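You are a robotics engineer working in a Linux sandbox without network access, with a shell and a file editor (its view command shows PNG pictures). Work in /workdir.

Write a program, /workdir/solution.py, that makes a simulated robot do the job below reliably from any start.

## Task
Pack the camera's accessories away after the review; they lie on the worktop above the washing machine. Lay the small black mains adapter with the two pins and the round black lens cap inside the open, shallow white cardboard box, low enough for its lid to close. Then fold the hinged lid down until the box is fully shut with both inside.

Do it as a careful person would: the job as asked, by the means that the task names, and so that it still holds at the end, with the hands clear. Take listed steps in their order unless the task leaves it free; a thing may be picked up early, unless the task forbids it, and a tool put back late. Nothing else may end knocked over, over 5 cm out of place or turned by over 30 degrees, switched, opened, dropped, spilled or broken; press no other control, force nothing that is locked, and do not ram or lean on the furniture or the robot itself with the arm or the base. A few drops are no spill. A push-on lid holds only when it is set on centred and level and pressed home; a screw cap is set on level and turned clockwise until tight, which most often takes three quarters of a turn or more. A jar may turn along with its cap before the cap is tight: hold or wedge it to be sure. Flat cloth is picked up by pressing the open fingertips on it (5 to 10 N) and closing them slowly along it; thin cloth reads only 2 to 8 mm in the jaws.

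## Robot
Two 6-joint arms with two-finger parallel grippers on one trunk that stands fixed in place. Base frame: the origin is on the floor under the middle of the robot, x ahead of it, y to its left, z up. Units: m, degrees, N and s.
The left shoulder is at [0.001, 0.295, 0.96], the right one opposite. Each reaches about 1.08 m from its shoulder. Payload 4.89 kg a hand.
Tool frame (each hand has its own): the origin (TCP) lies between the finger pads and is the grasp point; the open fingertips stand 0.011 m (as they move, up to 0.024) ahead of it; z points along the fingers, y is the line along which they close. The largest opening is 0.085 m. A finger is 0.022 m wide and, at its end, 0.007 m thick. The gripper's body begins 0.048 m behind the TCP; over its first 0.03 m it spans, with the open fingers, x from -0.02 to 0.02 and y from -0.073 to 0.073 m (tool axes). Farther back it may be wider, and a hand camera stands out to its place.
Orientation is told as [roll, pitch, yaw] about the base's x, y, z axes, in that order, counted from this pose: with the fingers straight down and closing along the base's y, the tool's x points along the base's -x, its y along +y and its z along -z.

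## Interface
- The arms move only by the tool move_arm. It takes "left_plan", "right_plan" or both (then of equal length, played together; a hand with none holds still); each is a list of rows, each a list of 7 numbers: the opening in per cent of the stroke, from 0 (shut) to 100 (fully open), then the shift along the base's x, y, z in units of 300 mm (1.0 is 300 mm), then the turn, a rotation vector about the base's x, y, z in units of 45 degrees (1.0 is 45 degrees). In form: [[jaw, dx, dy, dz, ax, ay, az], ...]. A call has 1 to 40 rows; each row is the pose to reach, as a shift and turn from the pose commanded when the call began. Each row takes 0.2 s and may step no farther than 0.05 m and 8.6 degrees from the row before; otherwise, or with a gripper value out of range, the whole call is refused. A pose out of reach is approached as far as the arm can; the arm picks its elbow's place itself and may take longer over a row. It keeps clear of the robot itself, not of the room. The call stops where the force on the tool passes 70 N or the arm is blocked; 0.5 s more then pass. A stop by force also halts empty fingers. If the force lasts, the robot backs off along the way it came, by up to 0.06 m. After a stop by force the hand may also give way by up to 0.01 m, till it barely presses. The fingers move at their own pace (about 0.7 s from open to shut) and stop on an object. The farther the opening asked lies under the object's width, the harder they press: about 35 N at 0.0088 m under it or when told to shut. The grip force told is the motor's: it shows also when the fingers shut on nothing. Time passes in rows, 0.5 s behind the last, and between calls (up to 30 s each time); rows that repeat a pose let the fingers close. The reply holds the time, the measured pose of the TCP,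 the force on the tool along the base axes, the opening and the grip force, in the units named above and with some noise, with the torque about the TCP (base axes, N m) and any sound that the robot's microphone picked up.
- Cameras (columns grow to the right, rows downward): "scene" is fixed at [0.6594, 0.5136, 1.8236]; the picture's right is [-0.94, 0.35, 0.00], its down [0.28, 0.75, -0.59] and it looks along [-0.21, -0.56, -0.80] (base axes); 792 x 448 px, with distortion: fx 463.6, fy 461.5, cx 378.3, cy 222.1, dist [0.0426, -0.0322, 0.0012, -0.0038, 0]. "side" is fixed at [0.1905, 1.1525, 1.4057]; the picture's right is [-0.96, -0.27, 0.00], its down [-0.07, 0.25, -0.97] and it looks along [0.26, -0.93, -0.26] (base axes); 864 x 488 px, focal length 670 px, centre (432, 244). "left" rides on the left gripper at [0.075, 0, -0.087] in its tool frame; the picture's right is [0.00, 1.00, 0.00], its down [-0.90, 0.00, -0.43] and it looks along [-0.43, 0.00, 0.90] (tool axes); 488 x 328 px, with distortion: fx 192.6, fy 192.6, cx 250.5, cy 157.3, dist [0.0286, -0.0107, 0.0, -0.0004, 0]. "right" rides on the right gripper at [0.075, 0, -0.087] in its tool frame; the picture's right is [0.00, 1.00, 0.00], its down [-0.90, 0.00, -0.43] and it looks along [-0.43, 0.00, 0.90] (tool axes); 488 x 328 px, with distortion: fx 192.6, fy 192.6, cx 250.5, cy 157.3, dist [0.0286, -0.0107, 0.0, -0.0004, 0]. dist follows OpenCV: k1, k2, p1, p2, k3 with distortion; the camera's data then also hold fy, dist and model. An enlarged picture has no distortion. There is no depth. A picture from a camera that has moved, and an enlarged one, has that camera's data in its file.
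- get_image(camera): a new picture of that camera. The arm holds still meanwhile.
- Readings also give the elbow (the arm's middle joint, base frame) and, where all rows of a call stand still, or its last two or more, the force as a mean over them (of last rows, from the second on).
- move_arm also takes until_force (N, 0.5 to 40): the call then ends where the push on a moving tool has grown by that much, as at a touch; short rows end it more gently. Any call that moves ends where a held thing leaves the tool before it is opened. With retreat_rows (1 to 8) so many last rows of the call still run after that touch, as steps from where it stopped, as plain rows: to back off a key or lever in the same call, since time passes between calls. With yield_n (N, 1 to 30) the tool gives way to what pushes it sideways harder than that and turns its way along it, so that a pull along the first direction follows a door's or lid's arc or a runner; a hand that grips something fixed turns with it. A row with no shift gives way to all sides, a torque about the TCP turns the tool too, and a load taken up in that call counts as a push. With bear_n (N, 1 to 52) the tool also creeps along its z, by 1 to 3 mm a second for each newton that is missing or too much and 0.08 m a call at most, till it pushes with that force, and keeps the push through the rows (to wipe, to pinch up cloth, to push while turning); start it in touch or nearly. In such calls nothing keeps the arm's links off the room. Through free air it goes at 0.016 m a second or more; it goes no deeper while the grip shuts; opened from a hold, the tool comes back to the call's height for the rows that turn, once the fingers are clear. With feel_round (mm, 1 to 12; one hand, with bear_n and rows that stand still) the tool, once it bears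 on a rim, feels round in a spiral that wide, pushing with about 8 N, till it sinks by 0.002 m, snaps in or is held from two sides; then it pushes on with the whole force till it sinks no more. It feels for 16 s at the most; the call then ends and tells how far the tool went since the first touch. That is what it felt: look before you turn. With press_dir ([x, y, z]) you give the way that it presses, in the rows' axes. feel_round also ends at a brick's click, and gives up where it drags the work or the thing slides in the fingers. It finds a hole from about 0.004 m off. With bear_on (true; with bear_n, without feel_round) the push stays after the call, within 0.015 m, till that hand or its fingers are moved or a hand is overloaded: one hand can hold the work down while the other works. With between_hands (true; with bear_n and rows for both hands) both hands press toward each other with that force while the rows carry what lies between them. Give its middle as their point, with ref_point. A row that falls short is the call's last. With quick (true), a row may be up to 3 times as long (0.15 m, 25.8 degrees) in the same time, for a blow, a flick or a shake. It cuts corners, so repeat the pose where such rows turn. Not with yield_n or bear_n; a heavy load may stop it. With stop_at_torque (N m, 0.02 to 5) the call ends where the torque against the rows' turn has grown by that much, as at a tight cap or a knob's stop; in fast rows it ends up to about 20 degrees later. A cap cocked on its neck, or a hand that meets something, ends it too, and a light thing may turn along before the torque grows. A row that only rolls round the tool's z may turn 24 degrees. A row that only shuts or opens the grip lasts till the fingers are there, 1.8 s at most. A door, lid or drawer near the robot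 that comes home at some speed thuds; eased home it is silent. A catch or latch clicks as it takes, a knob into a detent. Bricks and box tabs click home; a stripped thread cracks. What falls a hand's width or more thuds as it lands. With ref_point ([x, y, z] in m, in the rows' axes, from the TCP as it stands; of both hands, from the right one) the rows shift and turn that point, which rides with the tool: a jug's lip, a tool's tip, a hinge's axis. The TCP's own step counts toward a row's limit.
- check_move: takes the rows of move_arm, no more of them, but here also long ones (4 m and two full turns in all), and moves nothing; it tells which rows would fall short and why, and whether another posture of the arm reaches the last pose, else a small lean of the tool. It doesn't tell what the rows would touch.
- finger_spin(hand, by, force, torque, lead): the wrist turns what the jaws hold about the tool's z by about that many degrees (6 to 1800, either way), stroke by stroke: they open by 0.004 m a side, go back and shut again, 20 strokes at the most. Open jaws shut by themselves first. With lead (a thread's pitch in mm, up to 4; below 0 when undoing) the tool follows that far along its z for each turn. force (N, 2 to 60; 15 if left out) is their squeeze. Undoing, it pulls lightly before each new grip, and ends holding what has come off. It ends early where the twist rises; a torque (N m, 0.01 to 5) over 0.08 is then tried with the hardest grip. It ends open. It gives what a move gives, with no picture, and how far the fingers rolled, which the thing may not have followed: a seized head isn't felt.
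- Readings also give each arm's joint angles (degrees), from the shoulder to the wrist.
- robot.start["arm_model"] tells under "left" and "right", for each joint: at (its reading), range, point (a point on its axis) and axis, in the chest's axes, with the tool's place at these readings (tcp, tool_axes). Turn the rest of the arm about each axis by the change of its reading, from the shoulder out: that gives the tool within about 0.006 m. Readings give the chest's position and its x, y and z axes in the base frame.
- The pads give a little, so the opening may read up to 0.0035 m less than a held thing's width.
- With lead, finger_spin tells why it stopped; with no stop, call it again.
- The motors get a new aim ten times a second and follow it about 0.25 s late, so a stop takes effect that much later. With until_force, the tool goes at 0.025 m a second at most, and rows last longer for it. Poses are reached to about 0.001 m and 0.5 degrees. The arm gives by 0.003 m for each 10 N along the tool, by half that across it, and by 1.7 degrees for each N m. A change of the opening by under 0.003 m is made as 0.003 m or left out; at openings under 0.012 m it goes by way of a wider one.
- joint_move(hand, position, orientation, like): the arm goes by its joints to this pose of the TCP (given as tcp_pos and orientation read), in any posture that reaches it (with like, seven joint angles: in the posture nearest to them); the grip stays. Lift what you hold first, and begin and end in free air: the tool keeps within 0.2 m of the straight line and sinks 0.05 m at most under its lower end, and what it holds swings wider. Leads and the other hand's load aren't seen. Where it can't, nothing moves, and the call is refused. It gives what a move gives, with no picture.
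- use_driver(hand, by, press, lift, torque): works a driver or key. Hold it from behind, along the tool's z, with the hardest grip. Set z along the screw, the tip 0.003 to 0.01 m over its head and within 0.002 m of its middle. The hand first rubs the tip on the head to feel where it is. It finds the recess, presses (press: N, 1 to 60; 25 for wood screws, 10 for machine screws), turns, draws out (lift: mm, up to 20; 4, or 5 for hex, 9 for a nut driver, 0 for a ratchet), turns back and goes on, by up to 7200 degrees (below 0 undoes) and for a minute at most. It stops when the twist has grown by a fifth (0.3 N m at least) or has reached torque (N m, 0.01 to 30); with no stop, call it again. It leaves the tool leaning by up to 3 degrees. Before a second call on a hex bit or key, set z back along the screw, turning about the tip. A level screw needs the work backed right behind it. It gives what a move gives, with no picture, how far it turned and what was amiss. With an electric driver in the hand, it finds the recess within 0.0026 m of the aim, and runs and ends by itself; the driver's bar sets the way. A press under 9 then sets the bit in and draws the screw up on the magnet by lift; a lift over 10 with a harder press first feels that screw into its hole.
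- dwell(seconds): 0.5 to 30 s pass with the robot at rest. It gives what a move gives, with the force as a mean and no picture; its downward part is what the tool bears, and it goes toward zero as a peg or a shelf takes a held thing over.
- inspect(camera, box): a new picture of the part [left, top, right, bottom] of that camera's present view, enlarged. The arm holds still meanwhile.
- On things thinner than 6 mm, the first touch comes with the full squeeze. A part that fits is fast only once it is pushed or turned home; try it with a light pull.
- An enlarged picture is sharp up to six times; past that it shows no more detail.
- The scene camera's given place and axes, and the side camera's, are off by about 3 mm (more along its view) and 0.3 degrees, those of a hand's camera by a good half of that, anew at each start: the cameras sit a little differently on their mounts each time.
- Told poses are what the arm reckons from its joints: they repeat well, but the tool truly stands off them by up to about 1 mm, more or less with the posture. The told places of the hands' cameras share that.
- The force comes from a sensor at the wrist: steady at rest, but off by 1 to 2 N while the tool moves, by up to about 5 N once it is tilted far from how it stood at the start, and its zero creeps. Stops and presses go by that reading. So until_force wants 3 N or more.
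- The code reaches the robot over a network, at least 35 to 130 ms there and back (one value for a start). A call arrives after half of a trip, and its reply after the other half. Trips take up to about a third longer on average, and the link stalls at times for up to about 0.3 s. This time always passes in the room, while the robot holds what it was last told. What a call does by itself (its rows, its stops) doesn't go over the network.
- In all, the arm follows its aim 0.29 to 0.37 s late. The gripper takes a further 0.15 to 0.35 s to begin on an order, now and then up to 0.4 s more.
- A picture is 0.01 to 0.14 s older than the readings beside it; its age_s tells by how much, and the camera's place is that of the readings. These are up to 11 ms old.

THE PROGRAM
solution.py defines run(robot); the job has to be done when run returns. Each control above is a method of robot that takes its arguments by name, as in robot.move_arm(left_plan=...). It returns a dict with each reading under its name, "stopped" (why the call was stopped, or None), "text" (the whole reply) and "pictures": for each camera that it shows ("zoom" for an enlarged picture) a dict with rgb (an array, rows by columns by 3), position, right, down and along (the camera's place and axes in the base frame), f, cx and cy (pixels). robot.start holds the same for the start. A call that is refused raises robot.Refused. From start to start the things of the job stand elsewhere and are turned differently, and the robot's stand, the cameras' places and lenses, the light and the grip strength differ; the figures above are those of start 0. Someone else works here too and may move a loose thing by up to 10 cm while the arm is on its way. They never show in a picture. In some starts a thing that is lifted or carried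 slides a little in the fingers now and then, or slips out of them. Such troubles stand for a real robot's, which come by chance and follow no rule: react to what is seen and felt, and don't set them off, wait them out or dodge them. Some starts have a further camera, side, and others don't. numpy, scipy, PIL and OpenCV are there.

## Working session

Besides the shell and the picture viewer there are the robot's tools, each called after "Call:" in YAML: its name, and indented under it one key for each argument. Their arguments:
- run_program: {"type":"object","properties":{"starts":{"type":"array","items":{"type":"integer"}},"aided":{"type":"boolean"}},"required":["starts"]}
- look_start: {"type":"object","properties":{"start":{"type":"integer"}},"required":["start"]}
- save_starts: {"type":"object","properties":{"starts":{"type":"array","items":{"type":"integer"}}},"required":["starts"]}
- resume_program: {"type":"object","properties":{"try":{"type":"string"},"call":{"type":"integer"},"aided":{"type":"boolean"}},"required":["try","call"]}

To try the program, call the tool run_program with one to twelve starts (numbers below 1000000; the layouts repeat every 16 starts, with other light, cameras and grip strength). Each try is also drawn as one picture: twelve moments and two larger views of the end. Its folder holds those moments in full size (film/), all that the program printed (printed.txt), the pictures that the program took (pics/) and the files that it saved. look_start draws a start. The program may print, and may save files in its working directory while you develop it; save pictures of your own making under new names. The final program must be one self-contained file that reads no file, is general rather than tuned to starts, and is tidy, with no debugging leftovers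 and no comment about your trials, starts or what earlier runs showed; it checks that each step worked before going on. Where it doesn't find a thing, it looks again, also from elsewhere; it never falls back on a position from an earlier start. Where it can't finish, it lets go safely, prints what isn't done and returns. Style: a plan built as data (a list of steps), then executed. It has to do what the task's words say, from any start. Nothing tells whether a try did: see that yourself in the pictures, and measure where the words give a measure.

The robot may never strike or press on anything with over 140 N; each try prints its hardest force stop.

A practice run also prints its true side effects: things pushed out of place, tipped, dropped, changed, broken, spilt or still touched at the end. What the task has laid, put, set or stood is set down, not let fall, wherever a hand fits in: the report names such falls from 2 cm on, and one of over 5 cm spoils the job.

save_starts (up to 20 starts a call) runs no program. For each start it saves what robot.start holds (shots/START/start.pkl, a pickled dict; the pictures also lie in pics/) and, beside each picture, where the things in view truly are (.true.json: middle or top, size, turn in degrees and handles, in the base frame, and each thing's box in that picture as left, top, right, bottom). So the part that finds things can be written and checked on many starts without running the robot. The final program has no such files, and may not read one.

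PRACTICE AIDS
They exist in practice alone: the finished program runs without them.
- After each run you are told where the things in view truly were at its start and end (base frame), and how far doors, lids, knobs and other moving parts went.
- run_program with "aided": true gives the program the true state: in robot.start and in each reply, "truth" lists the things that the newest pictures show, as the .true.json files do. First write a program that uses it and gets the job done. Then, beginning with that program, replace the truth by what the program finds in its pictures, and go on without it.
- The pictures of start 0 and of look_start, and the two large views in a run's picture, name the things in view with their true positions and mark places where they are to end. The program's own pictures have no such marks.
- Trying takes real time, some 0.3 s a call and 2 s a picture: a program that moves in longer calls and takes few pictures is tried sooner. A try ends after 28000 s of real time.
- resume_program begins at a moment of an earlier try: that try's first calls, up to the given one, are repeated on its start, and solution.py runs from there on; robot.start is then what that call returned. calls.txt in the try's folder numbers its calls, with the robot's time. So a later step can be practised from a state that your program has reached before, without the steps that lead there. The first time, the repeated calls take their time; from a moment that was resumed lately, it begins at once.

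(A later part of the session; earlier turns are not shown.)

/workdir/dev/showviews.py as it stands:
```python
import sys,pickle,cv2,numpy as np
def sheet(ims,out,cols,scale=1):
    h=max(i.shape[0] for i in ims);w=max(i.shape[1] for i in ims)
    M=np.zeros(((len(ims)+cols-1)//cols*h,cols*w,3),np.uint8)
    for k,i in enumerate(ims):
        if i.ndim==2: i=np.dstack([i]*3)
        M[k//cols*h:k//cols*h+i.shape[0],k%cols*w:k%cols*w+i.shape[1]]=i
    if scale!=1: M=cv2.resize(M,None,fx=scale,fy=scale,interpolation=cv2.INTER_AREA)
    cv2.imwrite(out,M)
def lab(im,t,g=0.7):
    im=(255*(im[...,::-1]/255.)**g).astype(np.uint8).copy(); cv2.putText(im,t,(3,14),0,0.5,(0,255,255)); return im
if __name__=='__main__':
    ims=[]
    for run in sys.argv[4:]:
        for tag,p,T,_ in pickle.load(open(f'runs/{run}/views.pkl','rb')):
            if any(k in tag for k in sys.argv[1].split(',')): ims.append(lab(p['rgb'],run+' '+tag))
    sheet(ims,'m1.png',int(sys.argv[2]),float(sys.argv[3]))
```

```bash
cd /workdir; cat src/b_see.py; cat src/c_plan.py
```

```text
# ---------------------------------------------------------------- seeing

class Grid:
    """A level raster over a range of x (rows) and a range of y (columns)."""

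    def __init__(self, x, y, cell):
        self.corner, self.cell = np.array([x[0], y[0]]), cell
        self.shape = (int(round((x[1] - x[0]) / cell)) + 1, int(round((y[1] - y[0]) / cell)) + 1)

    @classmethod
    def around(cls, place, radius, cell):
        return cls((place.x - radius, place.x + radius), (place.y - radius, place.y + radius), cell)

    def cells(self, points):
        """The rows and columns of those points that lie on the grid, and which points they are."""
        index = np.rint((points[:, :2] - self.corner) / self.cell).astype(int)
        inside = (index >= 0).all(1) & (index < self.shape).all(1)
        return tuple(index[inside].T), inside

    def points(self):
        flat = self.corner + self.cell * np.moveaxis(np.indices(self.shape), 0, -1)
        return np.dstack([flat, np.full(self.shape, WORKTOP)])


class View:
    """An enlarged (hence undistorted) picture, reduced to the level direction in which it brightens.

    That direction is the same from every standpoint for a level edge, so views add up where such
    an edge truly is and cancel elsewhere.
    """

    def __init__(self, picture, gripper):
        self.position = np.array(picture["position"])
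        lens = np.array([[picture["f"], 0, picture["cx"]], [0, picture["f"], picture["cy"]], [0, 0, 1]])
        self.to_pixels = lens @ np.array([picture["right"], picture["down"], picture["along"]])
        self.grey = cv2.GaussianBlur(picture["rgb"].astype(np.float32).mean(2), (0, 0), 0.8)

        clear = np.ones(self.grey.shape, np.uint8)
        for u, v, depth in (gripper - self.position) @ self.to_pixels.T:
            if depth > 0.03:
                cv2.circle(clear, (int(u / depth), int(v / depth)), int(picture["f"] * 0.006 / depth), 0, -1)

        tone = np.log(self.grey + 0.5 * np.median(self.grey) + 1)
        du, dv = cv2.Sobel(tone, cv2.CV_32F, 1, 0), cv2.Sobel(tone, cv2.CV_32F, 0, 1)
        contrast = np.hypot(du, dv)
        grain = max(np.percentile(contrast[clear > 0], 35), 0.005)
        nearby = 2 * cv2.GaussianBlur(contrast ** 2, (0, 0), 2.0) + (2 * grain) ** 2
        strength = np.minimum(contrast / np.sqrt(nearby), 1) * clear
        v, u = np.indices(self.grey.shape)
        normal = np.dstack([du, dv, -du * u - dv * v]) @ self.to_pixels
        heading = np.arctan2(normal[..., 1], normal[..., 0])
        self.field = np.dstack([strength * np.cos(heading), strength * np.sin(heading), clear]).astype(np.float32)

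        scaled = [np.clip(20 * d / grain, -2e4, 2e4).astype(np.int16) for d in (du, dv)]
        edge = (cv2.Canny(*scaled, 35, 60, L2gradient=True) > 0) & (clear > 0)
        rays = np.c_[u[edge], v[edge], np.ones(edge.sum())] @ np.linalg.inv(self.to_pixels).T
        falling = rays[:, 2] < -0.2
        self.rays = rays[falling] / -rays[falling, 2:]
        self.headings = np.c_[np.cos(heading[edge]), np.sin(heading[edge])][falling]

    def on_level(self, image, grid, z):
        x, y = grid.corner - self.position[:2]
        warp = self.to_pixels @ [[0, grid.cell, x], [grid.cell, 0, y], [0, 0, z - self.position[2]]]
        return cv2.warpPerspective(image, warp, grid.shape[::-1], flags=cv2.INTER_LINEAR | cv2.WARP_INVERSE_MAP)


def level_slopes(views, grid, z):
    """The mean direction of brightening at height z; cells that few views show count for less."""
    total = sum(view.on_level(view.field, grid, z) for view in views)
    return total[..., :2] / (total[..., 2:] + 0.17 * len(views))


def match(views, look, grid, yaws, allowed=True):
    """The place on the grid where a pattern fits the views best."""
    points, slopes = look
    levels = {z: level_slopes(views, grid, WORKTOP + z) for z in np.unique(points[:, 2])}
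    radius = int(np.linalg.norm(points[:, :2], axis=1).max() / grid.cell) + 2
    best = Place(*grid.corner, 0.0, -1.0)
    for yaw in yaws:
        spin = turn("z", yaw)[:2, :2]
        index = np.rint(points[:, :2] @ spin.T / grid.cell).astype(int) + radius
        score = 0
        for z, level in levels.items():
            kernel = np.zeros((2 * radius + 1, 2 * radius + 1, 2), np.float32)
            np.add.at(kernel, tuple(index[points[:, 2] == z].T), slopes[points[:, 2] == z] @ spin.T)
            for axis in (0, 1):
                score += cv2.filter2D(level[..., axis], -1, kernel[..., axis], borderType=cv2.BORDER_CONSTANT)
        score = np.where(allowed, score, -1.0)
        cell = np.unravel_index(score.argmax(), score.shape)
        if score[cell] > best.score:
            best = Place(*(grid.corner + grid.cell * np.array(cell)), yaw, float(score[cell]))
    return best


def search(views, look, grid, yaws, allowed=True):
    """A coarse match over the grid, then a fine one about the best place."""
    rough = match(views, look, grid, yaws, allowed)
    size = np.linalg.norm(look[0][:, :2], axis=1).max()
    fine = Grid.around(rough, size + 0.006, 0.0007)
    near = np.linalg.norm(fine.points() - rough.foot, axis=2) < 0.005
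    spread = yaws[1] - yaws[0] if len(yaws) > 1 else 0.0
    return match(views, look, fine, np.unique(rough.yaw + spread * np.linspace(-1, 1, 11)), near)


def edge_cloud(views, area, heights):
    """Triangulate the pictures' edges: each goes to the height at which the other views agree most."""
    grid = Grid(*area, 0.002)
    origins = np.vstack([np.broadcast_to(view.position, view.rays.shape) for view in views])
    rays, headings = np.vstack([view.rays for view in views]), np.vstack([view.headings for view in views])
    owners = np.concatenate([np.full(len(view.rays), number) for number, view in enumerate(views)])
    agreement, cloud = np.zeros(len(rays)), np.zeros_like(rays)
    for z in heights:
        slopes = level_slopes(views, grid, z)
        sharpness = np.sqrt(cv2.GaussianBlur((slopes ** 2).sum(2), (0, 0), 1.0))
        points = origins + rays * (origins[:, 2:] - z)
        cells, inside = grid.cells(points)
        score = np.zeros(len(rays))
        score[inside] = ((slopes[cells] * headings[inside]).sum(1) + sharpness[cells]) / 2
        better = score > agreement
        agreement[better], cloud[better] = score[better], points[better]
    sure = (agreement > AGREE) & (cloud[:, 2] > WORKTOP + 0.012)
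    cloud, owners = cloud[sure], owners[sure]
    witnesses = sum(np.isfinite(cKDTree(cloud[owners == number]).query(cloud, distance_upper_bound=0.003)[0])
                    for number in np.unique(owners))
    return cloud[witnesses >= WITNESSES]
AGREE=0.22
WITNESSES=5

# ---------------------------------------------------------------- planning

VOXEL = 0.004
LEVELS = (0.0, 0.012, 0.045)  # a thing's underside: at rest, carried, and lifted over the box's wall
LEVEL_COSTS = (0.0, 0.0, 25.0)
LEANS = (-40, -25, -10, 0, 10, 25, 40)
YAW_STEP = 15
YAW_RANGE = (-150, 120)
JAW_PLAY = 0.012
HOVER = 0.15


class Room:
    """The distance to what stands on the worktop. All below a seen point counts as solid."""

    def __init__(self, points, anchor):
        low = anchor - VOXEL * np.ceil((anchor - np.array(WORK_AREA)[:, 0] + 0.25) / VOXEL)
        self.grid = Grid(*zip(low, np.array(WORK_AREA)[:, 1] + 0.25), VOXEL)
        cells, inside = self.grid.cells(points)
        heights = np.full(self.grid.shape, -1.0)
        np.maximum.at(heights, cells, points[inside, 2] - WORKTOP)
        free = VOXEL * (np.arange(90) - 0.5) > heights[..., None]
        self.distance = np.moveaxis(VOXEL * ndimage.distance_transform_edt(free), 2, 0).astype(np.float32)

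    def clearance(self, points):
        (rows, columns), inside = self.grid.cells(points)
        layers = np.clip(np.rint((points[inside, 2] - WORKTOP) / VOXEL), 0, len(self.distance) - 1)
        return self.distance[layers.astype(int), rows, columns].min(initial=1.0)

    def clearance_map(self, offsets, rows, columns):
        """The clearance of a body, given about a foot on the worktop, at each of these cells."""
        voxels = np.rint(offsets[np.argsort(offsets[:, 2])] / VOXEL).astype(int)
        underside = voxels[np.unique(voxels[:, 0] * 1000 + voxels[:, 1], return_index=True)[1]]
        least = np.ones((len(rows), len(columns)), np.float32)
        for i, j, k in underside[underside[:, 2] < len(self.distance)]:
            np.minimum(least, self.distance[max(k, 0), rows.start + i:rows.stop + i:rows.step,
                                            columns.start + j:columns.stop + j:columns.step], out=least)
        return least


def left_arm_stretch(tcp, axes):
    """The span that upper arm and forearm must make for this pose; straight, they span 0.817."""
    wrist = tcp - WRIST_BEHIND_TCP * axes[:, 2] - [0.06, 0.42, 0.96]
    in_plane = np.sqrt(np.maximum(wrist[..., 0] ** 2 + wrist[..., 1] ** 2 - 0.127 ** 2, 0)) - 0.1
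    return np.hypot(in_plane, wrist[..., 2])


def hold_offset(thing, yaw, lean):
    """The TCP as seen from the foot of a thing held with the fingertips just above its underside."""
    along = attitude(yaw, lean)[:, 2]
    tip_height = 0.001 + 0.011 * abs(np.sin(np.radians(lean)))
    to_middle = max(thing.height / 2 - tip_height, 0.0) / -along[2]
    return UP * (tip_height + to_middle * -along[2]) - along * (tip_length(thing.width) - to_middle)


@dataclass(frozen=True)
class Route:
    """One carry with one grip. Each stop is x, y, the underside's height and the tool's yaw."""
    lean: float
    stops: np.ndarray
    clearance: float


def plan_route(thing, place, box, obstacles, zone):
    """The best grip and low carry toward a zone of the box, as far as the next set-down.

    The search runs over grips, heights, turns and places. The thing stays level, and it stays
    behind the box's front and between the box and where it lay, so over known worktop.
    """
    room = Room(obstacles, np.array([place.x, place.y]))
    (row, column), _ = room.grid.cells(place.foot[None])
    box_feet = box.to_base(block(*zip(-BOX_HALF, BOX_HALF), (0.0, 0.0), 1.0))
    low = np.minimum(place.foot - 0.004, box_feet.min(0) + 0.03)[:2]
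    high = np.maximum(place.foot + [0.08, 0.03, 0], box_feet.max(0) + [0.14, 0, 0])[:2]
    before, after = np.floor([(place.foot[:2] - low), (high - place.foot[:2])] / np.array(2 * VOXEL)).astype(int)
    rows, columns = (range(at[0] - 2 * back, at[0] + 2 * on + 1, 2) for at, back, on in zip((row, column), before, after))
    feet = room.grid.points()[np.ix_(rows, columns)]

    turns = (0.0 if thing.is_round else place.yaw) + np.arange(0, 360, YAW_STEP)
    flips = (0,) if thing.is_round else (0, 180)
    tool_yaws = (turns + np.array(flips)[:, None] + 180) % 360 - 180
    shape = (len(flips), len(LEANS), len(LEVELS), len(turns), *feet.shape[:2])
    cost, clear = np.full(shape, np.inf, np.float32), np.zeros(shape, np.float32)
    gripper = gripper_surface(thing.width + JAW_PLAY)
    for (h, height), (t, spin) in product(enumerate(LEVELS), enumerate(turns)):
        load = room.clearance_map(thing.surface @ turn("z", spin).T + UP * height, rows, columns)
        for f, (n, lean) in product(range(len(flips)), enumerate(LEANS)):
            yaw = tool_yaws[f, t]
            if not YAW_RANGE[0] <= yaw <= YAW_RANGE[1] or thing.is_round and abs(lean) > 25:
                continue
            axes, tcp = attitude(yaw, lean), hold_offset(thing, yaw, lean) + UP * height
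            body = tcp + gripper @ axes.T
            is_tip = body[:, 2] < height + 0.015
            tips, rest = (room.clearance_map(body[part], rows, columns) for part in (is_tip, ~is_tip))
            stretch = left_arm_stretch(feet + tcp + UP * (HOVER if h == 0 else 0), axes)
            crowding = np.exp((0.018 - np.minimum(load, tips)) / 0.003) + np.exp((0.018 - rest) / 0.003)
            price = 1 + LEVEL_COSTS[h] + (lean / 20) ** 4 + crowding + np.exp((stretch - 0.785) / 0.008)
            clear[f, n, h, t] = np.minimum(tips, rest)
            cost[f, n, h, t] = np.where((clear[f, n, h, t] > 0.005) & (stretch < 0.805), price, np.inf)

    node = np.full(shape, -1, np.int32)
    node[np.isfinite(cost)] = np.arange(np.isfinite(cost).sum())
    prices, links = cost[np.isfinite(cost)], []

    def link(first, second, length, toll=0.0):
        both = (first >= 0) & (second >= 0)
        first, second = first[both], second[both]
        links.append((length * (prices[first] + prices[second]) / 2 + toll, first, second))

    resting, carried = node[:, :, 0], node[:, :, 1:]
    link(carried[..., 1:, :], carried[..., :-1, :], 2 * VOXEL)
    link(carried[..., 1:], carried[..., :-1], 2 * VOXEL)
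    link(carried[..., 1:, 1:], carried[..., :-1, :-1], 2.83 * VOXEL)
    link(carried[..., 1:, :-1], carried[..., :-1, 1:], 2.83 * VOXEL)
    link(carried, np.roll(carried, 1, axis=3), 0.015)
    link(node[:, :, 1], node[:, :, 2], 0.02)
    link(resting, node[:, :, 1], 0.1, toll=1.0)
    link(resting[:, 1:], resting[:, :-1], 0.001)
    link(resting[1:], resting[:-1], 0.001)
    weights, *ends = (np.concatenate(part) for part in zip(*links))
    starts = resting[:, :, slice(None) if thing.is_round else slice(1), before[0], before[1]]
    if not (starts >= 0).any():
        raise Trouble(f"there is no room to grip the {thing.name}")
    totals, parents, _ = dijkstra(sparse.csr_matrix((weights, ends), shape=(len(prices),) * 2), directed=False,
                                  indices=starts[starts >= 0], min_only=True, return_predecessors=True)

    own_feet = box.to_own(feet)[..., :2]
    fits = []
    for spin in turns:
        outline = (thing.surface @ turn("z", spin - box.yaw).T)[:, :2]
        fits.append(((own_feet + outline.min(0) >= zone[0]) & (own_feet + outline.max(0) <= zone[1])).all(-1))
    goals = resting[(resting >= 0) & np.array(fits)]
    if not np.isfinite(totals[goals]).any():
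        raise Trouble(f"there is no clear way to the box for the {thing.name}")
    path = [goals[totals[goals].argmin()]]
    while parents[path[0]] >= 0:
        path.insert(0, parents[path[0]])

    states = np.argwhere(node >= 0)[path]
    lifted = np.argmax(states[:, 2] > 0)
    f, n, h, t, i, j = states[lifted - 1:lifted + np.argmax(states[lifted:, 2] == 0) + 1].T
    stops = np.c_[feet[i, j, :2], np.array(LEVELS)[h], tool_yaws[f, t]]
    DEBUG.update(total=totals[path[-1]], clear=clear[f, n, h, t, i, j], states=states, nodes=len(prices))
    return Route(LEANS[n[0]], stops, float(clear[f, n, h, t, i, j].min()))
DEBUG={}
```

```bash
cd /workdir; cat dev/core.py; cat dev/deep.py; cat dev/lib.py
```

```text
import numpy as np
import cv2
from scipy.spatial import cKDTree
from scipy.spatial.transform import Rotation

WORKTOP = 0.90
BOX_HALF = np.array([0.088, 0.102])
BOX_WALL = 0.008
BOX_FLOOR = 0.003
BOX_RIM = 0.037
HINGE_HEIGHT = 0.039
LID_LENGTH = 0.176
STROKE = 0.085
FINGERS_DOWN = np.diag([-1.0, 1.0, -1.0])
UP = np.array([0.0, 0.0, 1.0])
CAMERA_ON_TOOL = np.array([0.075, 0.0, -0.087])


class Trouble(Exception):
    pass


def turn(axis, degrees):
    return Rotation.from_euler(axis, degrees, degrees=True).as_matrix()


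def attitude(yaw=0.0, lean=0.0):
    """Tool axes: fingers down, leant toward the camera's side, then turned about the vertical."""
    return turn("z", yaw) @ turn("y", -lean) @ FINGERS_DOWN


def tip_length(opening):
    """How far the fingertips stand ahead of the TCP; the linkage lengthens as it shuts."""
    return np.sqrt(0.0571 ** 2 - (opening / 2 - 0.0054) ** 2) - 0.0325


def block(x, y, z, spacing=0.005):
    axes = [np.linspace(lo, hi, int(np.ceil(abs(hi - lo) / spacing)) + 1) for lo, hi in (x, y, z)]
    grid = np.stack(np.meshgrid(*axes, indexing="ij"), -1)
    skin = np.ones(grid.shape[:3], bool)
    skin[1:-1, 1:-1, 1:-1] = False
    return grid[skin]


def gripper_points(opening):
    half, tip = opening / 2, tip_length(opening)
    link = block((-0.014, 0.014), (-0.012, 0.0), (-0.093, tip - 0.042), 0.007)
    link[:, 1] += np.interp(link[:, 2], [-0.085, tip - 0.042], [0.07, half + 0.033])
    finger = np.vstack([
        block((-0.011, 0.011), (half, half + 0.007), (tip - 0.04, tip)),
        block((-0.008, 0.008), (half + 0.007, half + 0.014), (tip - 0.04, tip - 0.006), 0.007),
        block((-0.02, 0.02), (half, half + 0.014), (tip - 0.055, tip - 0.04), 0.008),
        link])
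    angle, height = np.meshgrid(np.radians(np.arange(0, 360, 15)), np.arange(-0.24, -0.09, 0.012))
    wrist = np.stack([0.04 * np.cos(angle), 0.04 * np.sin(angle), height], -1).reshape(-1, 3)
    return np.vstack([
        finger, finger * [1, -1, 1], wrist,
        block((-0.02, 0.02), (-0.043, 0.043), (-0.095, -0.048), 0.012),
        block((0.065, 0.098), (-0.016, 0.016), (-0.118, -0.081), 0.008),
        block((-0.056, -0.02), (-0.016, 0.016), (-0.122, -0.078), 0.008)])


class Hand:
    def __init__(self, robot, side, readings):
        self.robot, self.side, self.readings = robot, side, readings
        self.aimed_opening = readings[side + "_opening"]

    @property
    def position(self):
        return np.array(self.readings[self.side + "_tcp_pos"])

    @property
    def axes(self):
        return turn("xyz", self.readings[self.side + "_orientation"]) @ FINGERS_DOWN

    @property
    def opening(self):
        return self.readings[self.side + "_opening"]

    def play(self, rows, **options):
        jaw = float(np.clip(100 * self.aimed_opening / STROKE, 0, 100))
        plan = [[jaw] + [float(v) for v in row] for row in rows]
        reply = self.robot.move_arm(**{self.side + "_plan": plan}, **options)
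        self.readings.update(reply)
        LOG(self.side, 't', reply['t'], reply[self.side+'_tcp_pos'], reply[self.side+'_orientation'], 'F', reply[self.side+'_contact_force'], 'w', self.opening, reply[self.side+'_grasp_force'], reply['stopped'], [l for l in reply['text'].split('\n') if 'heard' in l])
        return reply["stopped"]

    def follow(self, poses, step=0.035, swing=7.0, **options):
        here, axes = self.position, self.axes
        way = []
        for there, end_axes in poses:
            twist = Rotation.from_matrix(end_axes @ axes.T).as_rotvec()
            count = int(np.ceil(max(np.linalg.norm(there - here) / step,
                                    np.degrees(np.linalg.norm(twist)) / swing, 1)))
            for part in np.arange(1, count + 1) / count:
                way.append((here + part * (there - here), Rotation.from_rotvec(part * twist).as_matrix() @ axes))
            here, axes = there, end_axes
        for first in range(0, len(way), 20):
            rows = [[*(p - self.position) / 0.3, *Rotation.from_matrix(a @ self.axes.T).as_rotvec(degrees=True) / 45]
                    for p, a in way[first:first + 20]]
            stopped = self.play(rows, **options)
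            if stopped:
                return stopped
        return None

    def go(self, position, axes=None, **options):
        return self.follow([(np.asarray(position, float), self.axes if axes is None else axes)], **options)

    def set_opening(self, opening):
        self.aimed_opening = opening
        self.play([[0] * 6] * 2)


def project(picture, points):
    offset = np.asarray(points) - picture["position"]
    depth = np.maximum(offset @ picture["along"], 1e-3)
    u, v = offset @ picture["right"] / depth, offset @ picture["down"] / depth
    if "dist" in picture:
        k1, k2, p1, p2, k3 = picture["dist"]
        r2 = np.minimum(u * u + v * v, 3.0)
        gain = 1 + r2 * (k1 + r2 * (k2 + r2 * k3))
        u, v = (u * gain + 2 * p1 * u * v + p2 * (r2 + 2 * u * u), v * gain + p1 * (r2 + 2 * v * v) + 2 * p2 * u * v)
    return np.stack([picture["cx"] + picture["f"] * u, picture["cy"] + picture.get("fy", picture["f"]) * v], -1)
def LOG(*a):
    with open('log.txt','a') as f: print(*a,file=f)
TRUTH={}
def run(robot):
    rd=dict(robot.start); left=Hand(robot,'left',rd); right=Hand(robot,'right',rd)
    def note(r):
        for t in r.get('truth',[]): TRUTH[t['name']]=t
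    def see(): note(robot.get_image(camera='left'))
    note(robot.start)
    off=np.r_[np.array(TRUTH['camera box inside']['top'][:2])-[.6,-.21],0]
    right.aimed_opening=left.aimed_opening=STROKE
    right.go([0.4,-0.35,1.3])
    home=np.array([0.785,0.235,0])+off; Z=1.075
    def centre(n):
        t=TRUTH[n]; c=np.array(t['centre'])
        return c-turn('z',t['yaw'])[:,0]*0.009 if n[0]=='m' else c
    def rel(n): return np.array(TRUTH[n]['centre'])[2]-left.position[2]
    def grab(n,w,tipz=None):
        see(); c=centre(n); yaw=0
        if n[0]=='m': yaw=(TRUTH[n]['yaw']+90)%180-90
        if TRUTH[n]['tilt'] not in(0,1,2,179,180) or not(0.685<c[0]-off[0]<.84 and .11<c[1]-off[1]<.3): print(' out',c-off,TRUTH[n]['tilt']); return False
        A=attitude(yaw); left.aimed_opening=w+.012
        left.go([*left.position[:2],max(Z,left.position[2])]); left.go([c[0],c[1],Z],A); see()
        if np.linalg.norm(centre(n)-c)>.004: print(' MOVED',centre(n)-c); return grab(n,w,tipz)
        if tipz is None:
            left.go([c[0],c[1],.907+tip_length(w)],A,until_force=8,step=.02); left.go([c[0],c[1],.905],A,until_force=4,step=.0012)
            left.go(left.position+[0,0,tip_length(w)-tip_length(w+.012)+.0015],A)
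        else: left.go([c[0],c[1],tipz+tip_length(w)],A,step=.02)
        left.set_opening(0); return left.opening>w-.005
    def put(w,bottom,n,xy):
        z=left.position[2]+rel(n)-TRUTH[n]['size'][2]/2; dz=bottom-z; p=np.array([xy[0],xy[1],left.position[2]+dz])
        st=left.go(p+[0,0,.006],attitude(),step=.025) or left.go(p-[0,0,.006],attitude(),until_force=4,step=.0012)
        left.set_opening(w+.012); left.go([*left.position[:2],Z])
        return st
    def trial(n,w,bottom):
        see(); r0=rel(n); s=''
        st=left.go([*left.position[:2],Z],step=.025); see()
        if st: return 'LIFT-LOST',False
        s+='%.0f'%((r0-rel(n))*1e3)
        st=left.follow([(np.array([x,y,Z])+off,attitude()) for x,y in((.8,.15),(.72,.14),(.72,.28),(.8,.28),home[:2]-off[:2])],step=.025); see()
        if st: return s+'/CARRY-LOST',False
        s+='/%.0f'%((r0-rel(n))*1e3)
        st=put(w,bottom,n,home)
        return s+('/DOWN-LOST' if st and 'left the' in st else ''),True
    out=[]
    for k in range(3):
        if not grab('mains adapter',.036): break
        out.append(trial('mains adapter',.036,.9)[0])
    print('adapter',*out); out=[]
    for k in range(7):
        see()
        if TRUTH['lens cap']['centre'][2]<.92:
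            if not grab('lens cap',.0585): break
            see(); a=centre('mains adapter')
            st=left.go(left.position+[0,0,.034],step=.02) or left.go([a[0],a[1],left.position[2]],step=.02); see()
            if st: out.append('low-lost'); left.set_opening(.08); continue
            put(.0585,.924,'lens cap',a)
        if not grab('lens cap',.0585,.906): break
        out.append(trial('lens cap',.0585,.924)[0])
    print('cap',*out)
    left.set_opening(.08); left.go([*left.position[:2],Z])
import sys,pickle,time,glob
sys.path.insert(0,'/workdir/dev')
from showviews import sheet,lab
exec(''.join(open(f).read() for f in sorted(glob.glob('/workdir/src/[a-y]_*.py'))))
def mkview(p,pose):
    pos,A,w=pose
    return View(p,pos+gripper_surface(w)@A.T)
def true_place(T,thing):
    t=T[thing.name]; c=np.array(t['centre'])
    if not thing.is_round: c=c-turn('z',t['yaw'])[:,0]*0.009
    return Place(c[0],c[1],t['yaw'])
def wrapd(a): return (a+180)%360-180
def err(p,q): return '(%+.1f %+.1f %+4.0f) s=%.2f'%((p.x-q.x)*1e3,(p.y-q.y)*1e3,wrapd(p.yaw-q.yaw),p.score)
```

```bash
cd /workdir; cat dev/aided_full_v2.py | sed -n 95,260p; cat dev/t_plan.py; cat dev/showviews.py; cat dev/t_find.py; cat dev/t_close.py; cat dev/t_cloud.py
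```

```text
            for part in np.arange(1, count + 1) / count:
                way.append((here + part * (there - here), Rotation.from_rotvec(part * twist).as_matrix() @ axes))
            here, axes = there, end_axes
        for first in range(0, len(way), 20):
            rows = [[*(p - self.position) / 0.3, *Rotation.from_matrix(a @ self.axes.T).as_rotvec(degrees=True) / 45]
                    for p, a in way[first:first + 20]]
            stopped = self.play(rows, **options)
            if stopped:
                return stopped
        return None

    def go(self, position, axes=None, **options):
        return self.follow([(np.asarray(position, float), self.axes if axes is None else axes)], **options)

    def set_opening(self, opening):
        self.aimed_opening = opening
        self.play([[0] * 6] * 2)


def project(picture, points):
    offset = np.asarray(points) - picture["position"]
    depth = np.maximum(offset @ picture["along"], 1e-3)
    u, v = offset @ picture["right"] / depth, offset @ picture["down"] / depth
    if "dist" in picture:
        k1, k2, p1, p2, k3 = picture["dist"]
        r2 = np.minimum(u * u + v * v, 3.0)
        gain = 1 + r2 * (k1 + r2 * (k2 + r2 * k3))
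        u, v = (u * gain + 2 * p1 * u * v + p2 * (r2 + 2 * u * u), v * gain + p1 * (r2 + 2 * v * v) + 2 * p2 * u * v)
    return np.stack([picture["cx"] + picture["f"] * u, picture["cy"] + picture.get("fy", picture["f"]) * v], -1)
import pickle
_log=[]
def LOG(*a):
    with open('log.txt','a') as f: print(*a,file=f)
TRUTH={}
SAVED=[]
def note(r):
    for t in r.get('truth',[]): TRUTH[t['name']]=t
def zoom(robot,hand,pts,tag):
    c0=robot.start['pictures'][hand.side]
    A=hand.axes
    cam=dict(c0,position=hand.position+A@CAMERA_ON_TOOL,right=A@[0,1,0],down=A@[-0.902,0,-0.431],along=A@[-0.431,0,0.902])
    uv=project(cam,pts); lo=np.clip(uv.min(0),0,[487,327]); hi=np.clip(uv.max(0),0,[487,327])
    r=robot.inspect(camera=hand.side,box=[int(lo[0]),int(lo[1]),int(hi[0]),int(hi[1])]); note(r)
    SAVED.append((tag,r['pictures']['zoom'],dict(TRUTH),(hand.position,hand.axes,hand.opening)))
    pickle.dump(SAVED,open('views.pkl','wb'))
def cyl(x,y,r,h):
    a,z=np.meshgrid(np.radians(np.arange(0,360,6)),np.arange(h,0,-0.004))
    return np.stack([x+r*np.cos(a),y+r*np.sin(a),WORKTOP+z],-1).reshape(-1,3)
def obstacles(off,skip):
    P=[cyl(0.62,0.225,0.04,0.092),cyl(0.657,0.044,0.036,0.108),cyl(0.589,-0.011,0.04,0.127),cyl(0.9,0.078,0.04,0.24),
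       block((0.588,0.62),(0.05,0.066),(0.9,0.995)),block((0.515,0.55),(-0.004,0.012),(0.9,1.012)),block((0.77,0.9),(-0.3,0.0),(0.9,1.2),0.01)]
    P=[p+[*off,0] for p in P]
    b=np.array(TRUTH['camera box inside']['top']); b[2]=WORKTOP
    for s in(-1,1):
        P.append(b+block((s*0.08,s*0.088),(-0.102,0.102),(0,0.037)))
        P.append(b+block((-0.088,0.088),(s*0.094,s*0.102),(0,0.037)))
    P.append(b+block((0.088,0.1),(-0.102,0.102),(0,0.215)))
    for n in('lens cap','mains adapter'):
        if n!=skip: P.append(shape(n))
    return cKDTree(np.vstack(P))
def shape(n):
    t=TRUTH[n]; s=np.array(t['size'])/2
    if n=='lens cap': return cyl(*t['centre'][:2],0.03,0.009)
    return t['centre']+block((-s[0],s[0]),(-s[1],s[1]),(-s[2],s[2]))@turn('z',t['yaw']).T
def reach(p,A):
    w=p-A[:,2]*0.242-[0.06,0.42,0.96]
    return np.hypot(np.sqrt(max(w[0]**2+w[1]**2-0.127**2,0))-0.1,w[2])
def wrap(a): return (a+180)%360-180
def pack(robot,left,name,off,slot):
    for attempt in range(4):
        t=TRUTH[name]; c=np.array(t['centre'])
        tree=obstacles(off,name)
        cap=name=='lens cap'
        width=0.059 if cap else 0.036; op=width+0.014; G=gripper_points(op)
        if not cap: c=c-turn('z',t['yaw'])[:,0]*0.009
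        best=None
        for yaw,e in ([(y,0) for y in range(-120,121,10)] if cap else [(wrap(t['yaw']+h+e),e) for h in(0,180) for e in(0,-8,8)]):
          if not -150<=yaw<=120: continue
          for sh in ((0,) if cap else (0,-0.008,0.008)):
            for lean in ((0,-10,10) if cap else (0,-10,10,-20,20,-30,30,-40,40)):
                A=attitude(yaw,lean)
                p=np.array([c[0],c[1],WORKTOP+0.003+0.011*abs(A[2,0])+0.004*abs(A[2,2])])-A[:,2]*(tip_length(width)-0.004)+turn('z',t['yaw'])[:,0]*sh
                d=tree.query(p+G@A.T,distance_upper_bound=0.05)[0].min()
                s=min(d,0.015)-abs(lean)*0.00012-abs(yaw)*0.00001-abs(e)*0.0003-abs(sh)*0.3
                if best is None or s>best[0]: best=(s,d,yaw,lean,p,A)
        s,d,yaw,lean,p,A=best
        print(name,'clear %.3f yaw %.0f lean %d'%(d,yaw,lean))
        left.aimed_opening=op
        hover=np.array([p[0],p[1],1.075])
        left.go([*left.position[:2],max(left.position[2],1.12)])
        left.follow([(hover+[0,0,0.05],attitude(yaw/2,lean/2)),(hover,A)])
        zoom(robot,left,c+block((-.06,.06),(-.06,.06),(0,0),1),'hover '+name)
        if np.linalg.norm(np.array(TRUTH[name]['centre'])-t['centre'])>0.003:
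            print('  moved',t['centre'],TRUTH[name]['centre'],TRUTH[name]['yaw']); continue
        st=left.go(p+[0,0,0.01],A,until_force=6,step=0.02)
        zoom(robot,left,c+block((-.04,.04),(-.05,.05),(0,0),1),'low '+name)
        if st or np.linalg.norm(np.array(TRUTH[name]['centre'])-t['centre'])>0.003:
            print('  moved late',bool(st),t['centre'],TRUTH[name]['centre']); continue
        st=left.go(p-[0,0,0.014],A,until_force=4,step=0.0012)
        ext=(tip_length(width)-tip_length(op))*abs(A[2,2])
        LOG('touch',left.position[2]-p[2])
        left.go(left.position+[0,0,ext+(0.0015 if cap else 0.003)],A)
        left.set_opening(0)
        z0=left.position[2]
        print('  held',left.opening)
        st=left.go([*left.position[:2],1.075],A,step=0.02)
        zoom(robot,left,left.position+block((-.04,.04),(-.05,.05),(-0.015,-0.015),1),'held '+name)
        print('  up',np.round(np.array(TRUTH[name]['centre'])-left.position,3),TRUTH[name]['tilt'])
        b=np.array(TRUTH['camera box inside']['top'])
        tgt=np.array([b[0]+slot[0],b[1]+slot[1],1.075])
        yaw2=min((0,-60,60,110),key=lambda y:max(reach(tgt,attitude(y,lean)),0.78)+abs(y)*1e-5); A2=attitude(yaw2,lean)
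        if not st: st=left.follow([((left.position+tgt)/2,attitude((yaw+yaw2)/2,lean)),(tgt,A2)],step=0.025)
        if st or left.opening<width-0.01:
            print('  LOST',left.position,left.opening)
            left.set_opening(STROKE)
            for cam in('left','right','scene'): note(robot.get_image(camera=cam))
            print('  now',TRUTH[name]['centre'],TRUTH[name]['tilt']); return
        zoom(robot,left,b+block((-.1,.1),(-.11,.11),(0,0.04),1),'over '+name)
        print('  over',np.round(np.array(TRUTH[name]['centre'])-left.position,3),TRUTH[name]['tilt'],left.opening)
        st=left.go([*tgt[:2],z0+0.02],A2,until_force=5,step=0.02)
        if not st: st=left.go([*tgt[:2],z0-0.008],A2,until_force=4,step=0.0012)
        print('  set %.4f'%(left.position[2]-z0),bool(st))
        left.set_opening(width+0.014)
        left.go([*tgt[:2],1.075],A2,step=0.02)
        zoom(robot,left,b+block((-.1,.1),(-.11,.11),(0,0.04),1),'placed '+name)
        return
def run(robot):
    note(robot.start)
    rd=dict(robot.start); left=Hand(robot,'left',rd); right=Hand(robot,'right',rd)
    b=np.array(TRUTH['camera box inside']['top']); off=b[:2]-[0.6,-0.21]
    def view(hand,cam,lean,pts,tag,yaw=0):
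        A=attitude(yaw,lean); hand.go(np.array(cam)-A@CAMERA_ON_TOOL,A); zoom(robot,hand,pts,tag)
    left.aimed_opening=right.aimed_opening=STROKE
    view(left,(0.42,0.45,1.33),15,block((.47,.97),(-.05,.55),(.9,1.0),1),'survey')
    view(right,(0.40,-0.16,1.33),15,block((.47,.85),(-.38,.06),(.9,1.12),1),'box')
    view(right,(0.42,-0.42,1.30),15,b+block((-.12,.14),(-.13,.13),(0,.22),1),'box',20)
    for cam,lean in(((0.42,0.26,1.33),15),((0.42,0.07,1.33),15),((0.6,0.08,1.28),0),((0.6,0.27,1.28),0),((0.6,0.45,1.28),0)):
        view(left,cam,lean,block((.47,.97),(-.05,.55),(.9,1.0),1),'survey')
    for name,slot in(('mains adapter',(-0.02,-0.025)),('lens cap',(-0.01,0.045))):
        pack(robot,left,name,off,slot)
    left.go([*left.position[:2],1.13]); left.go([0.42,0.3,1.25],attitude())
    b=np.array(TRUTH['camera box inside']['top'])
    view(right,(b[0]-0.1,b[1],1.3),10,b+block((-.12,.14),(-.13,.13),(0,.22),1),'packed')
    H=np.array(TRUTH['camera box lid']['pivot'])
    def pose(a,lean,depth,offs,w):
        Q=turn('y',-lean)@attitude(90)
        a=np.radians(a); edge=H+LID_LENGTH*np.array([-np.cos(a),0,np.sin(a)])
        z=Q[:,2]; return edge-z*(tip_length(w)-depth)+np.cross(z,[0,1,0])*offs,Q
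    p,Q=pose(TRUTH['camera box lid']['now'],15,0.02,-0.004,0.045)
    right.aimed_opening=0.045
    right.go([b[0],H[1],1.22],Q); right.go(p-Q[:,2]*0.05,Q); right.go(p,Q,until_force=5)
    right.aimed_opening=w=0.03
    right.follow([pose(a,np.interp(a,[8,75],[55,15]),np.interp(a,[6,30],[0.011,0.018]),np.interp(a,[30,75],[w/2,0]),w) for a in np.linspace(94,6,23)])
    right.follow([pose(a,55,d,w/2,w) for a,d in((4,0.008),(2.5,0.005),(1,0.002),(0,-0.002),(0,-0.008))],step=0.001)
    right.go(right.position+[-0.02,0,0.03]); right.go(right.position+[0,0,0.1])
    view(right,(b[0]-0.1,b[1],1.3),10,b+block((-.12,.14),(-.13,.13),(0,.22),1),'shut')
from lib import *
import os
from t_cloud import hmap
def cloud_of(run):
    f=f'runs/{run}/cloud.npy'
    S,T=pickle.load(open(f'runs/{run}/survey.pkl','rb'))
    if not os.path.exists(f):
        import lib; lib.WITNESSES=9
        V=[mkview(p,pose) for tag,p,side,pose in S]
        np.save(f,edge_cloud(V,((0.38,1.08),(-.44,.56)),np.arange(0.8,1.22,0.003)))
    return np.load(f),T
LAY={0:(0,0,.518,.28,84),1:(.05,.1,.71,.267,-38),2:(0,.05,.523,.158,-67),3:(.1,.05,.533,.097,1),4:(0,0,.524,.186,88),5:(0,0,.579,.138,172),6:(.05,.1,.731,.235,-174),7:(.05,0,.519,.117,-103),8:(0,.1,.536,.149,-56),9:(0,.05,.56,.13,-90),10:(.05,0,.515,.27,-91),11:(.05,.05,.531,.259,21),12:(.05,.05,.531,.147,-109),13:(.05,.05,.729,.263,157),14:(.05,.05,.527,.102,129),15:(.1,.05,.549,.142,6)}
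def draw(obs,box,r,thing,txt):
    g=Grid((box.x-.15,box.x+.25),(box.y-.13,box.y+.55),0.0014); im=hmap(obs,g)
    G=gripper_surface(thing.width+JAW_PLAY)
    for k,(x,y,h,yaw) in enumerate(r.stops):
        u,v=int((y-g.corner[1])/g.cell),int((x-g.corner[0])/g.cell)
        cv2.circle(im,(u,v),2,(255,255,255) if h<.02 else (0,0,255),-1)
        if k%6==0 or k==len(r.stops)-1:
            A=attitude(yaw,r.lean); e=A[:2,1]*.055/g.cell; c=A[:2,0]*.08/g.cell
            cv2.line(im,(int(u-e[1]),int(v-e[0])),(int(u+e[1]),int(v+e[0])),(160,160,160)); cv2.line(im,(u,v),(int(u+c[1]),int(v+c[0])),(255,0,255))
    cv2.putText(im,txt,(3,14),0,0.5,(0,255,255)); return im
if __name__=='__main__':
    P,T=cloud_of('012_start8'); b0=Place(*T['camera box inside']['top'][:2],0)
    P=P[~(abs(b0.to_own(P)[:,:2]-[.012,0])<BOX_HALF+[.02,.008]).all(1)&(P[:,2]>.93)]-[0,.1,0]
    ims=[]
    for s in map(int,sys.argv[1:]):
        dx,dy,x,y,yaw=LAY[s]; box=Place(.6+dx,-.21+dy,0); cap=Place(.72+dx,.16+dy,0)
        ad=Place(x+dx-.009*np.cos(np.radians(yaw)),y+dy-.009*np.sin(np.radians(yaw)),yaw)
        base=np.vstack([P+[dx,dy,0],box.to_base(box_surface(98))])
        inner=BOX_HALF-.012
        for th,pl,zone in((ADAPTER,ad,(-inner,[inner[0],0.01])),(CAP,cap,(-inner,inner))):
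          for rep in range(3):
            obs=np.vstack([base,cap.to_base(CAP.surface) if th is ADAPTER else ad.to_base(ADAPTER.surface)])
            t=time.time()
            try: r=plan_route(th,pl,box,obs,zone)
            except Trouble as e: print(s,e); break
            txt='%d %s lean %d yaw %.0f>%.0f cost %.1f'%(s,th.name[:1],r.lean,r.stops[0,3],r.stops[-1,3],DEBUG['total'])
            print(txt,'t %.1f n %d'%(time.time()-t,DEBUG['nodes']),''.join('%x'%min(15,round(c*500)) for c in DEBUG['clear']))
            ims.append(draw(obs,box,r,th,txt))
            pl=Place(*r.stops[-1,:2],pl.yaw+r.stops[-1,3]-r.stops[0,3])
            if th is ADAPTER: ad=pl
            if (abs(box.to_own(pl.foot)[:2])<BOX_HALF).all(): break
    sheet(ims,'m1.png',4)
import sys,pickle,cv2,numpy as np
def sheet(ims,out,cols,scale=1):
    h=max(i.shape[0] for i in ims);w=max(i.shape[1] for i in ims)
    M=np.zeros(((len(ims)+cols-1)//cols*h,cols*w,3),np.uint8)
    for k,i in enumerate(ims):
        if i.ndim==2: i=np.dstack([i]*3)
        M[k//cols*h:k//cols*h+i.shape[0],k%cols*w:k%cols*w+i.shape[1]]=i
    if scale!=1: M=cv2.resize(M,None,fx=scale,fy=scale,interpolation=cv2.INTER_AREA)
    cv2.imwrite(out,M)
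def lab(im,t,g=0.7):
    im=(255*(im[...,::-1]/255.)**g).astype(np.uint8).copy(); cv2.putText(im,t,(3,14),0,0.5,(0,255,255)); return im
if __name__=='__main__':
    ims=[]
    for run in sys.argv[4:]:
        for tag,p,T,_ in pickle.load(open(f'runs/{run}/views.pkl','rb')):
            if any(k in tag for k in sys.argv[1].split(',')): ims.append(lab(p['rgb'],run+' '+tag))
    sheet(ims,'m1.png',int(sys.argv[2]),float(sys.argv[3]))
from lib import *
tags=sys.argv[1].split(',')
for run in sys.argv[2:]:
    S,T=pickle.load(open(f'runs/{run}/survey.pkl','rb'))
    t=time.time(); V=[mkview(p,pose) for tag,p,side,pose in S if tag in tags]; t1=time.time()
    g=Grid(*WORK_AREA,0.002); out=[]
    for th in (ADAPTER,CAP):
        q=true_place(T,th); yaws=[q.yaw] if th.is_round else np.arange(0,360,8)
        p=search(V,th.on_worktop,g,yaws)
        f=match(V,th.on_worktop,g,yaws,np.linalg.norm(g.points()-q.foot,axis=2)>0.015)
        out.append(err(p,q)+' next %.2f@(%.2f,%.2f)'%(f.score,f.x-q.x,f.y-q.y))
    b=T['camera box inside']['top']; p=search(V,rim_pattern(),Grid(*WORK_AREA,0.003),np.arange(-180,180,3))
    print(run,*out,'box',err(p,Place(b[0],b[1],0)),'%.1f'%p.yaw,'t %.1f %.1f'%(t1-t,time.time()-t1),sep=' | ')
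from lib import *
ims=[]
for run in sorted(glob.glob('runs/*/views.pkl')):
    seen=set();out=[]
    for tag,p,T,pose in pickle.load(open(run,'rb')):
        if tag.split()[0] not in('hover','low') or tag in seen: continue
        seen.add(tag)
        th=CAP if 'cap' in tag else ADAPTER; q=true_place(T,th); v=mkview(p,pose)
        g=Grid.around(q,0.12,0.0015); yaws=[q.yaw] if th.is_round else np.arange(0,360,8)
        r=search([v],th.on_worktop,g,yaws)
        f=match([v],th.on_worktop,g,yaws,np.linalg.norm(g.points()-q.foot,axis=2)>0.012)
        out.append(tag[0]+th.name[0]+err(r,q)+'/%.2f'%f.score)
    print(run[5:16],*out)
from lib import *
def hmap(Q,g):
    c,ins=g.cells(Q); H=np.zeros(g.shape); np.maximum.at(H,c,Q[ins,2]-0.9)
    im=cv2.applyColorMap((H/0.34*255).clip(0,255).astype(np.uint8),cv2.COLORMAP_TURBO); im[H<=0]=0; return im
if __name__=='__main__':
  ims=[]; tags=sys.argv[1].split(',')
  for run in sys.argv[2:]:
    S,T=pickle.load(open(f'runs/{run}/survey.pkl','rb'))
    V=[mkview(p,pose) for tag,p,side,pose in S if tag in tags]; t=time.time()
    P,w,a=edge_cloud(V,((0.38,1.08),(-.44,.56)),np.arange(0.8,1.22,0.003)); print(time.time()-t,len(P))
    b=Place(*T['camera box inside']['top'][:2],0); g=Grid((b.x-.13,b.x+.32),(b.y-.14,b.y+.56),0.002)
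    print(err(search(V,rim_pattern(),Grid(*WORK_AREA,0.003),np.arange(-90,90,3)),b),err(search(V,CAP.on_worktop,Grid(*WORK_AREA,0.002),[-90]),true_place(T,CAP)))
    for thr,n in((0.18,6),(0.22,5),(0.22,7),(0.26,5)): ims.append(hmap(P[(a>thr)&(w>=n*len(tags))],g))
  sheet([cv2.resize(i,None,fx=1.4,fy=1.4,interpolation=cv2.INTER_NEAREST) for i in ims],'m1.png',4)
```

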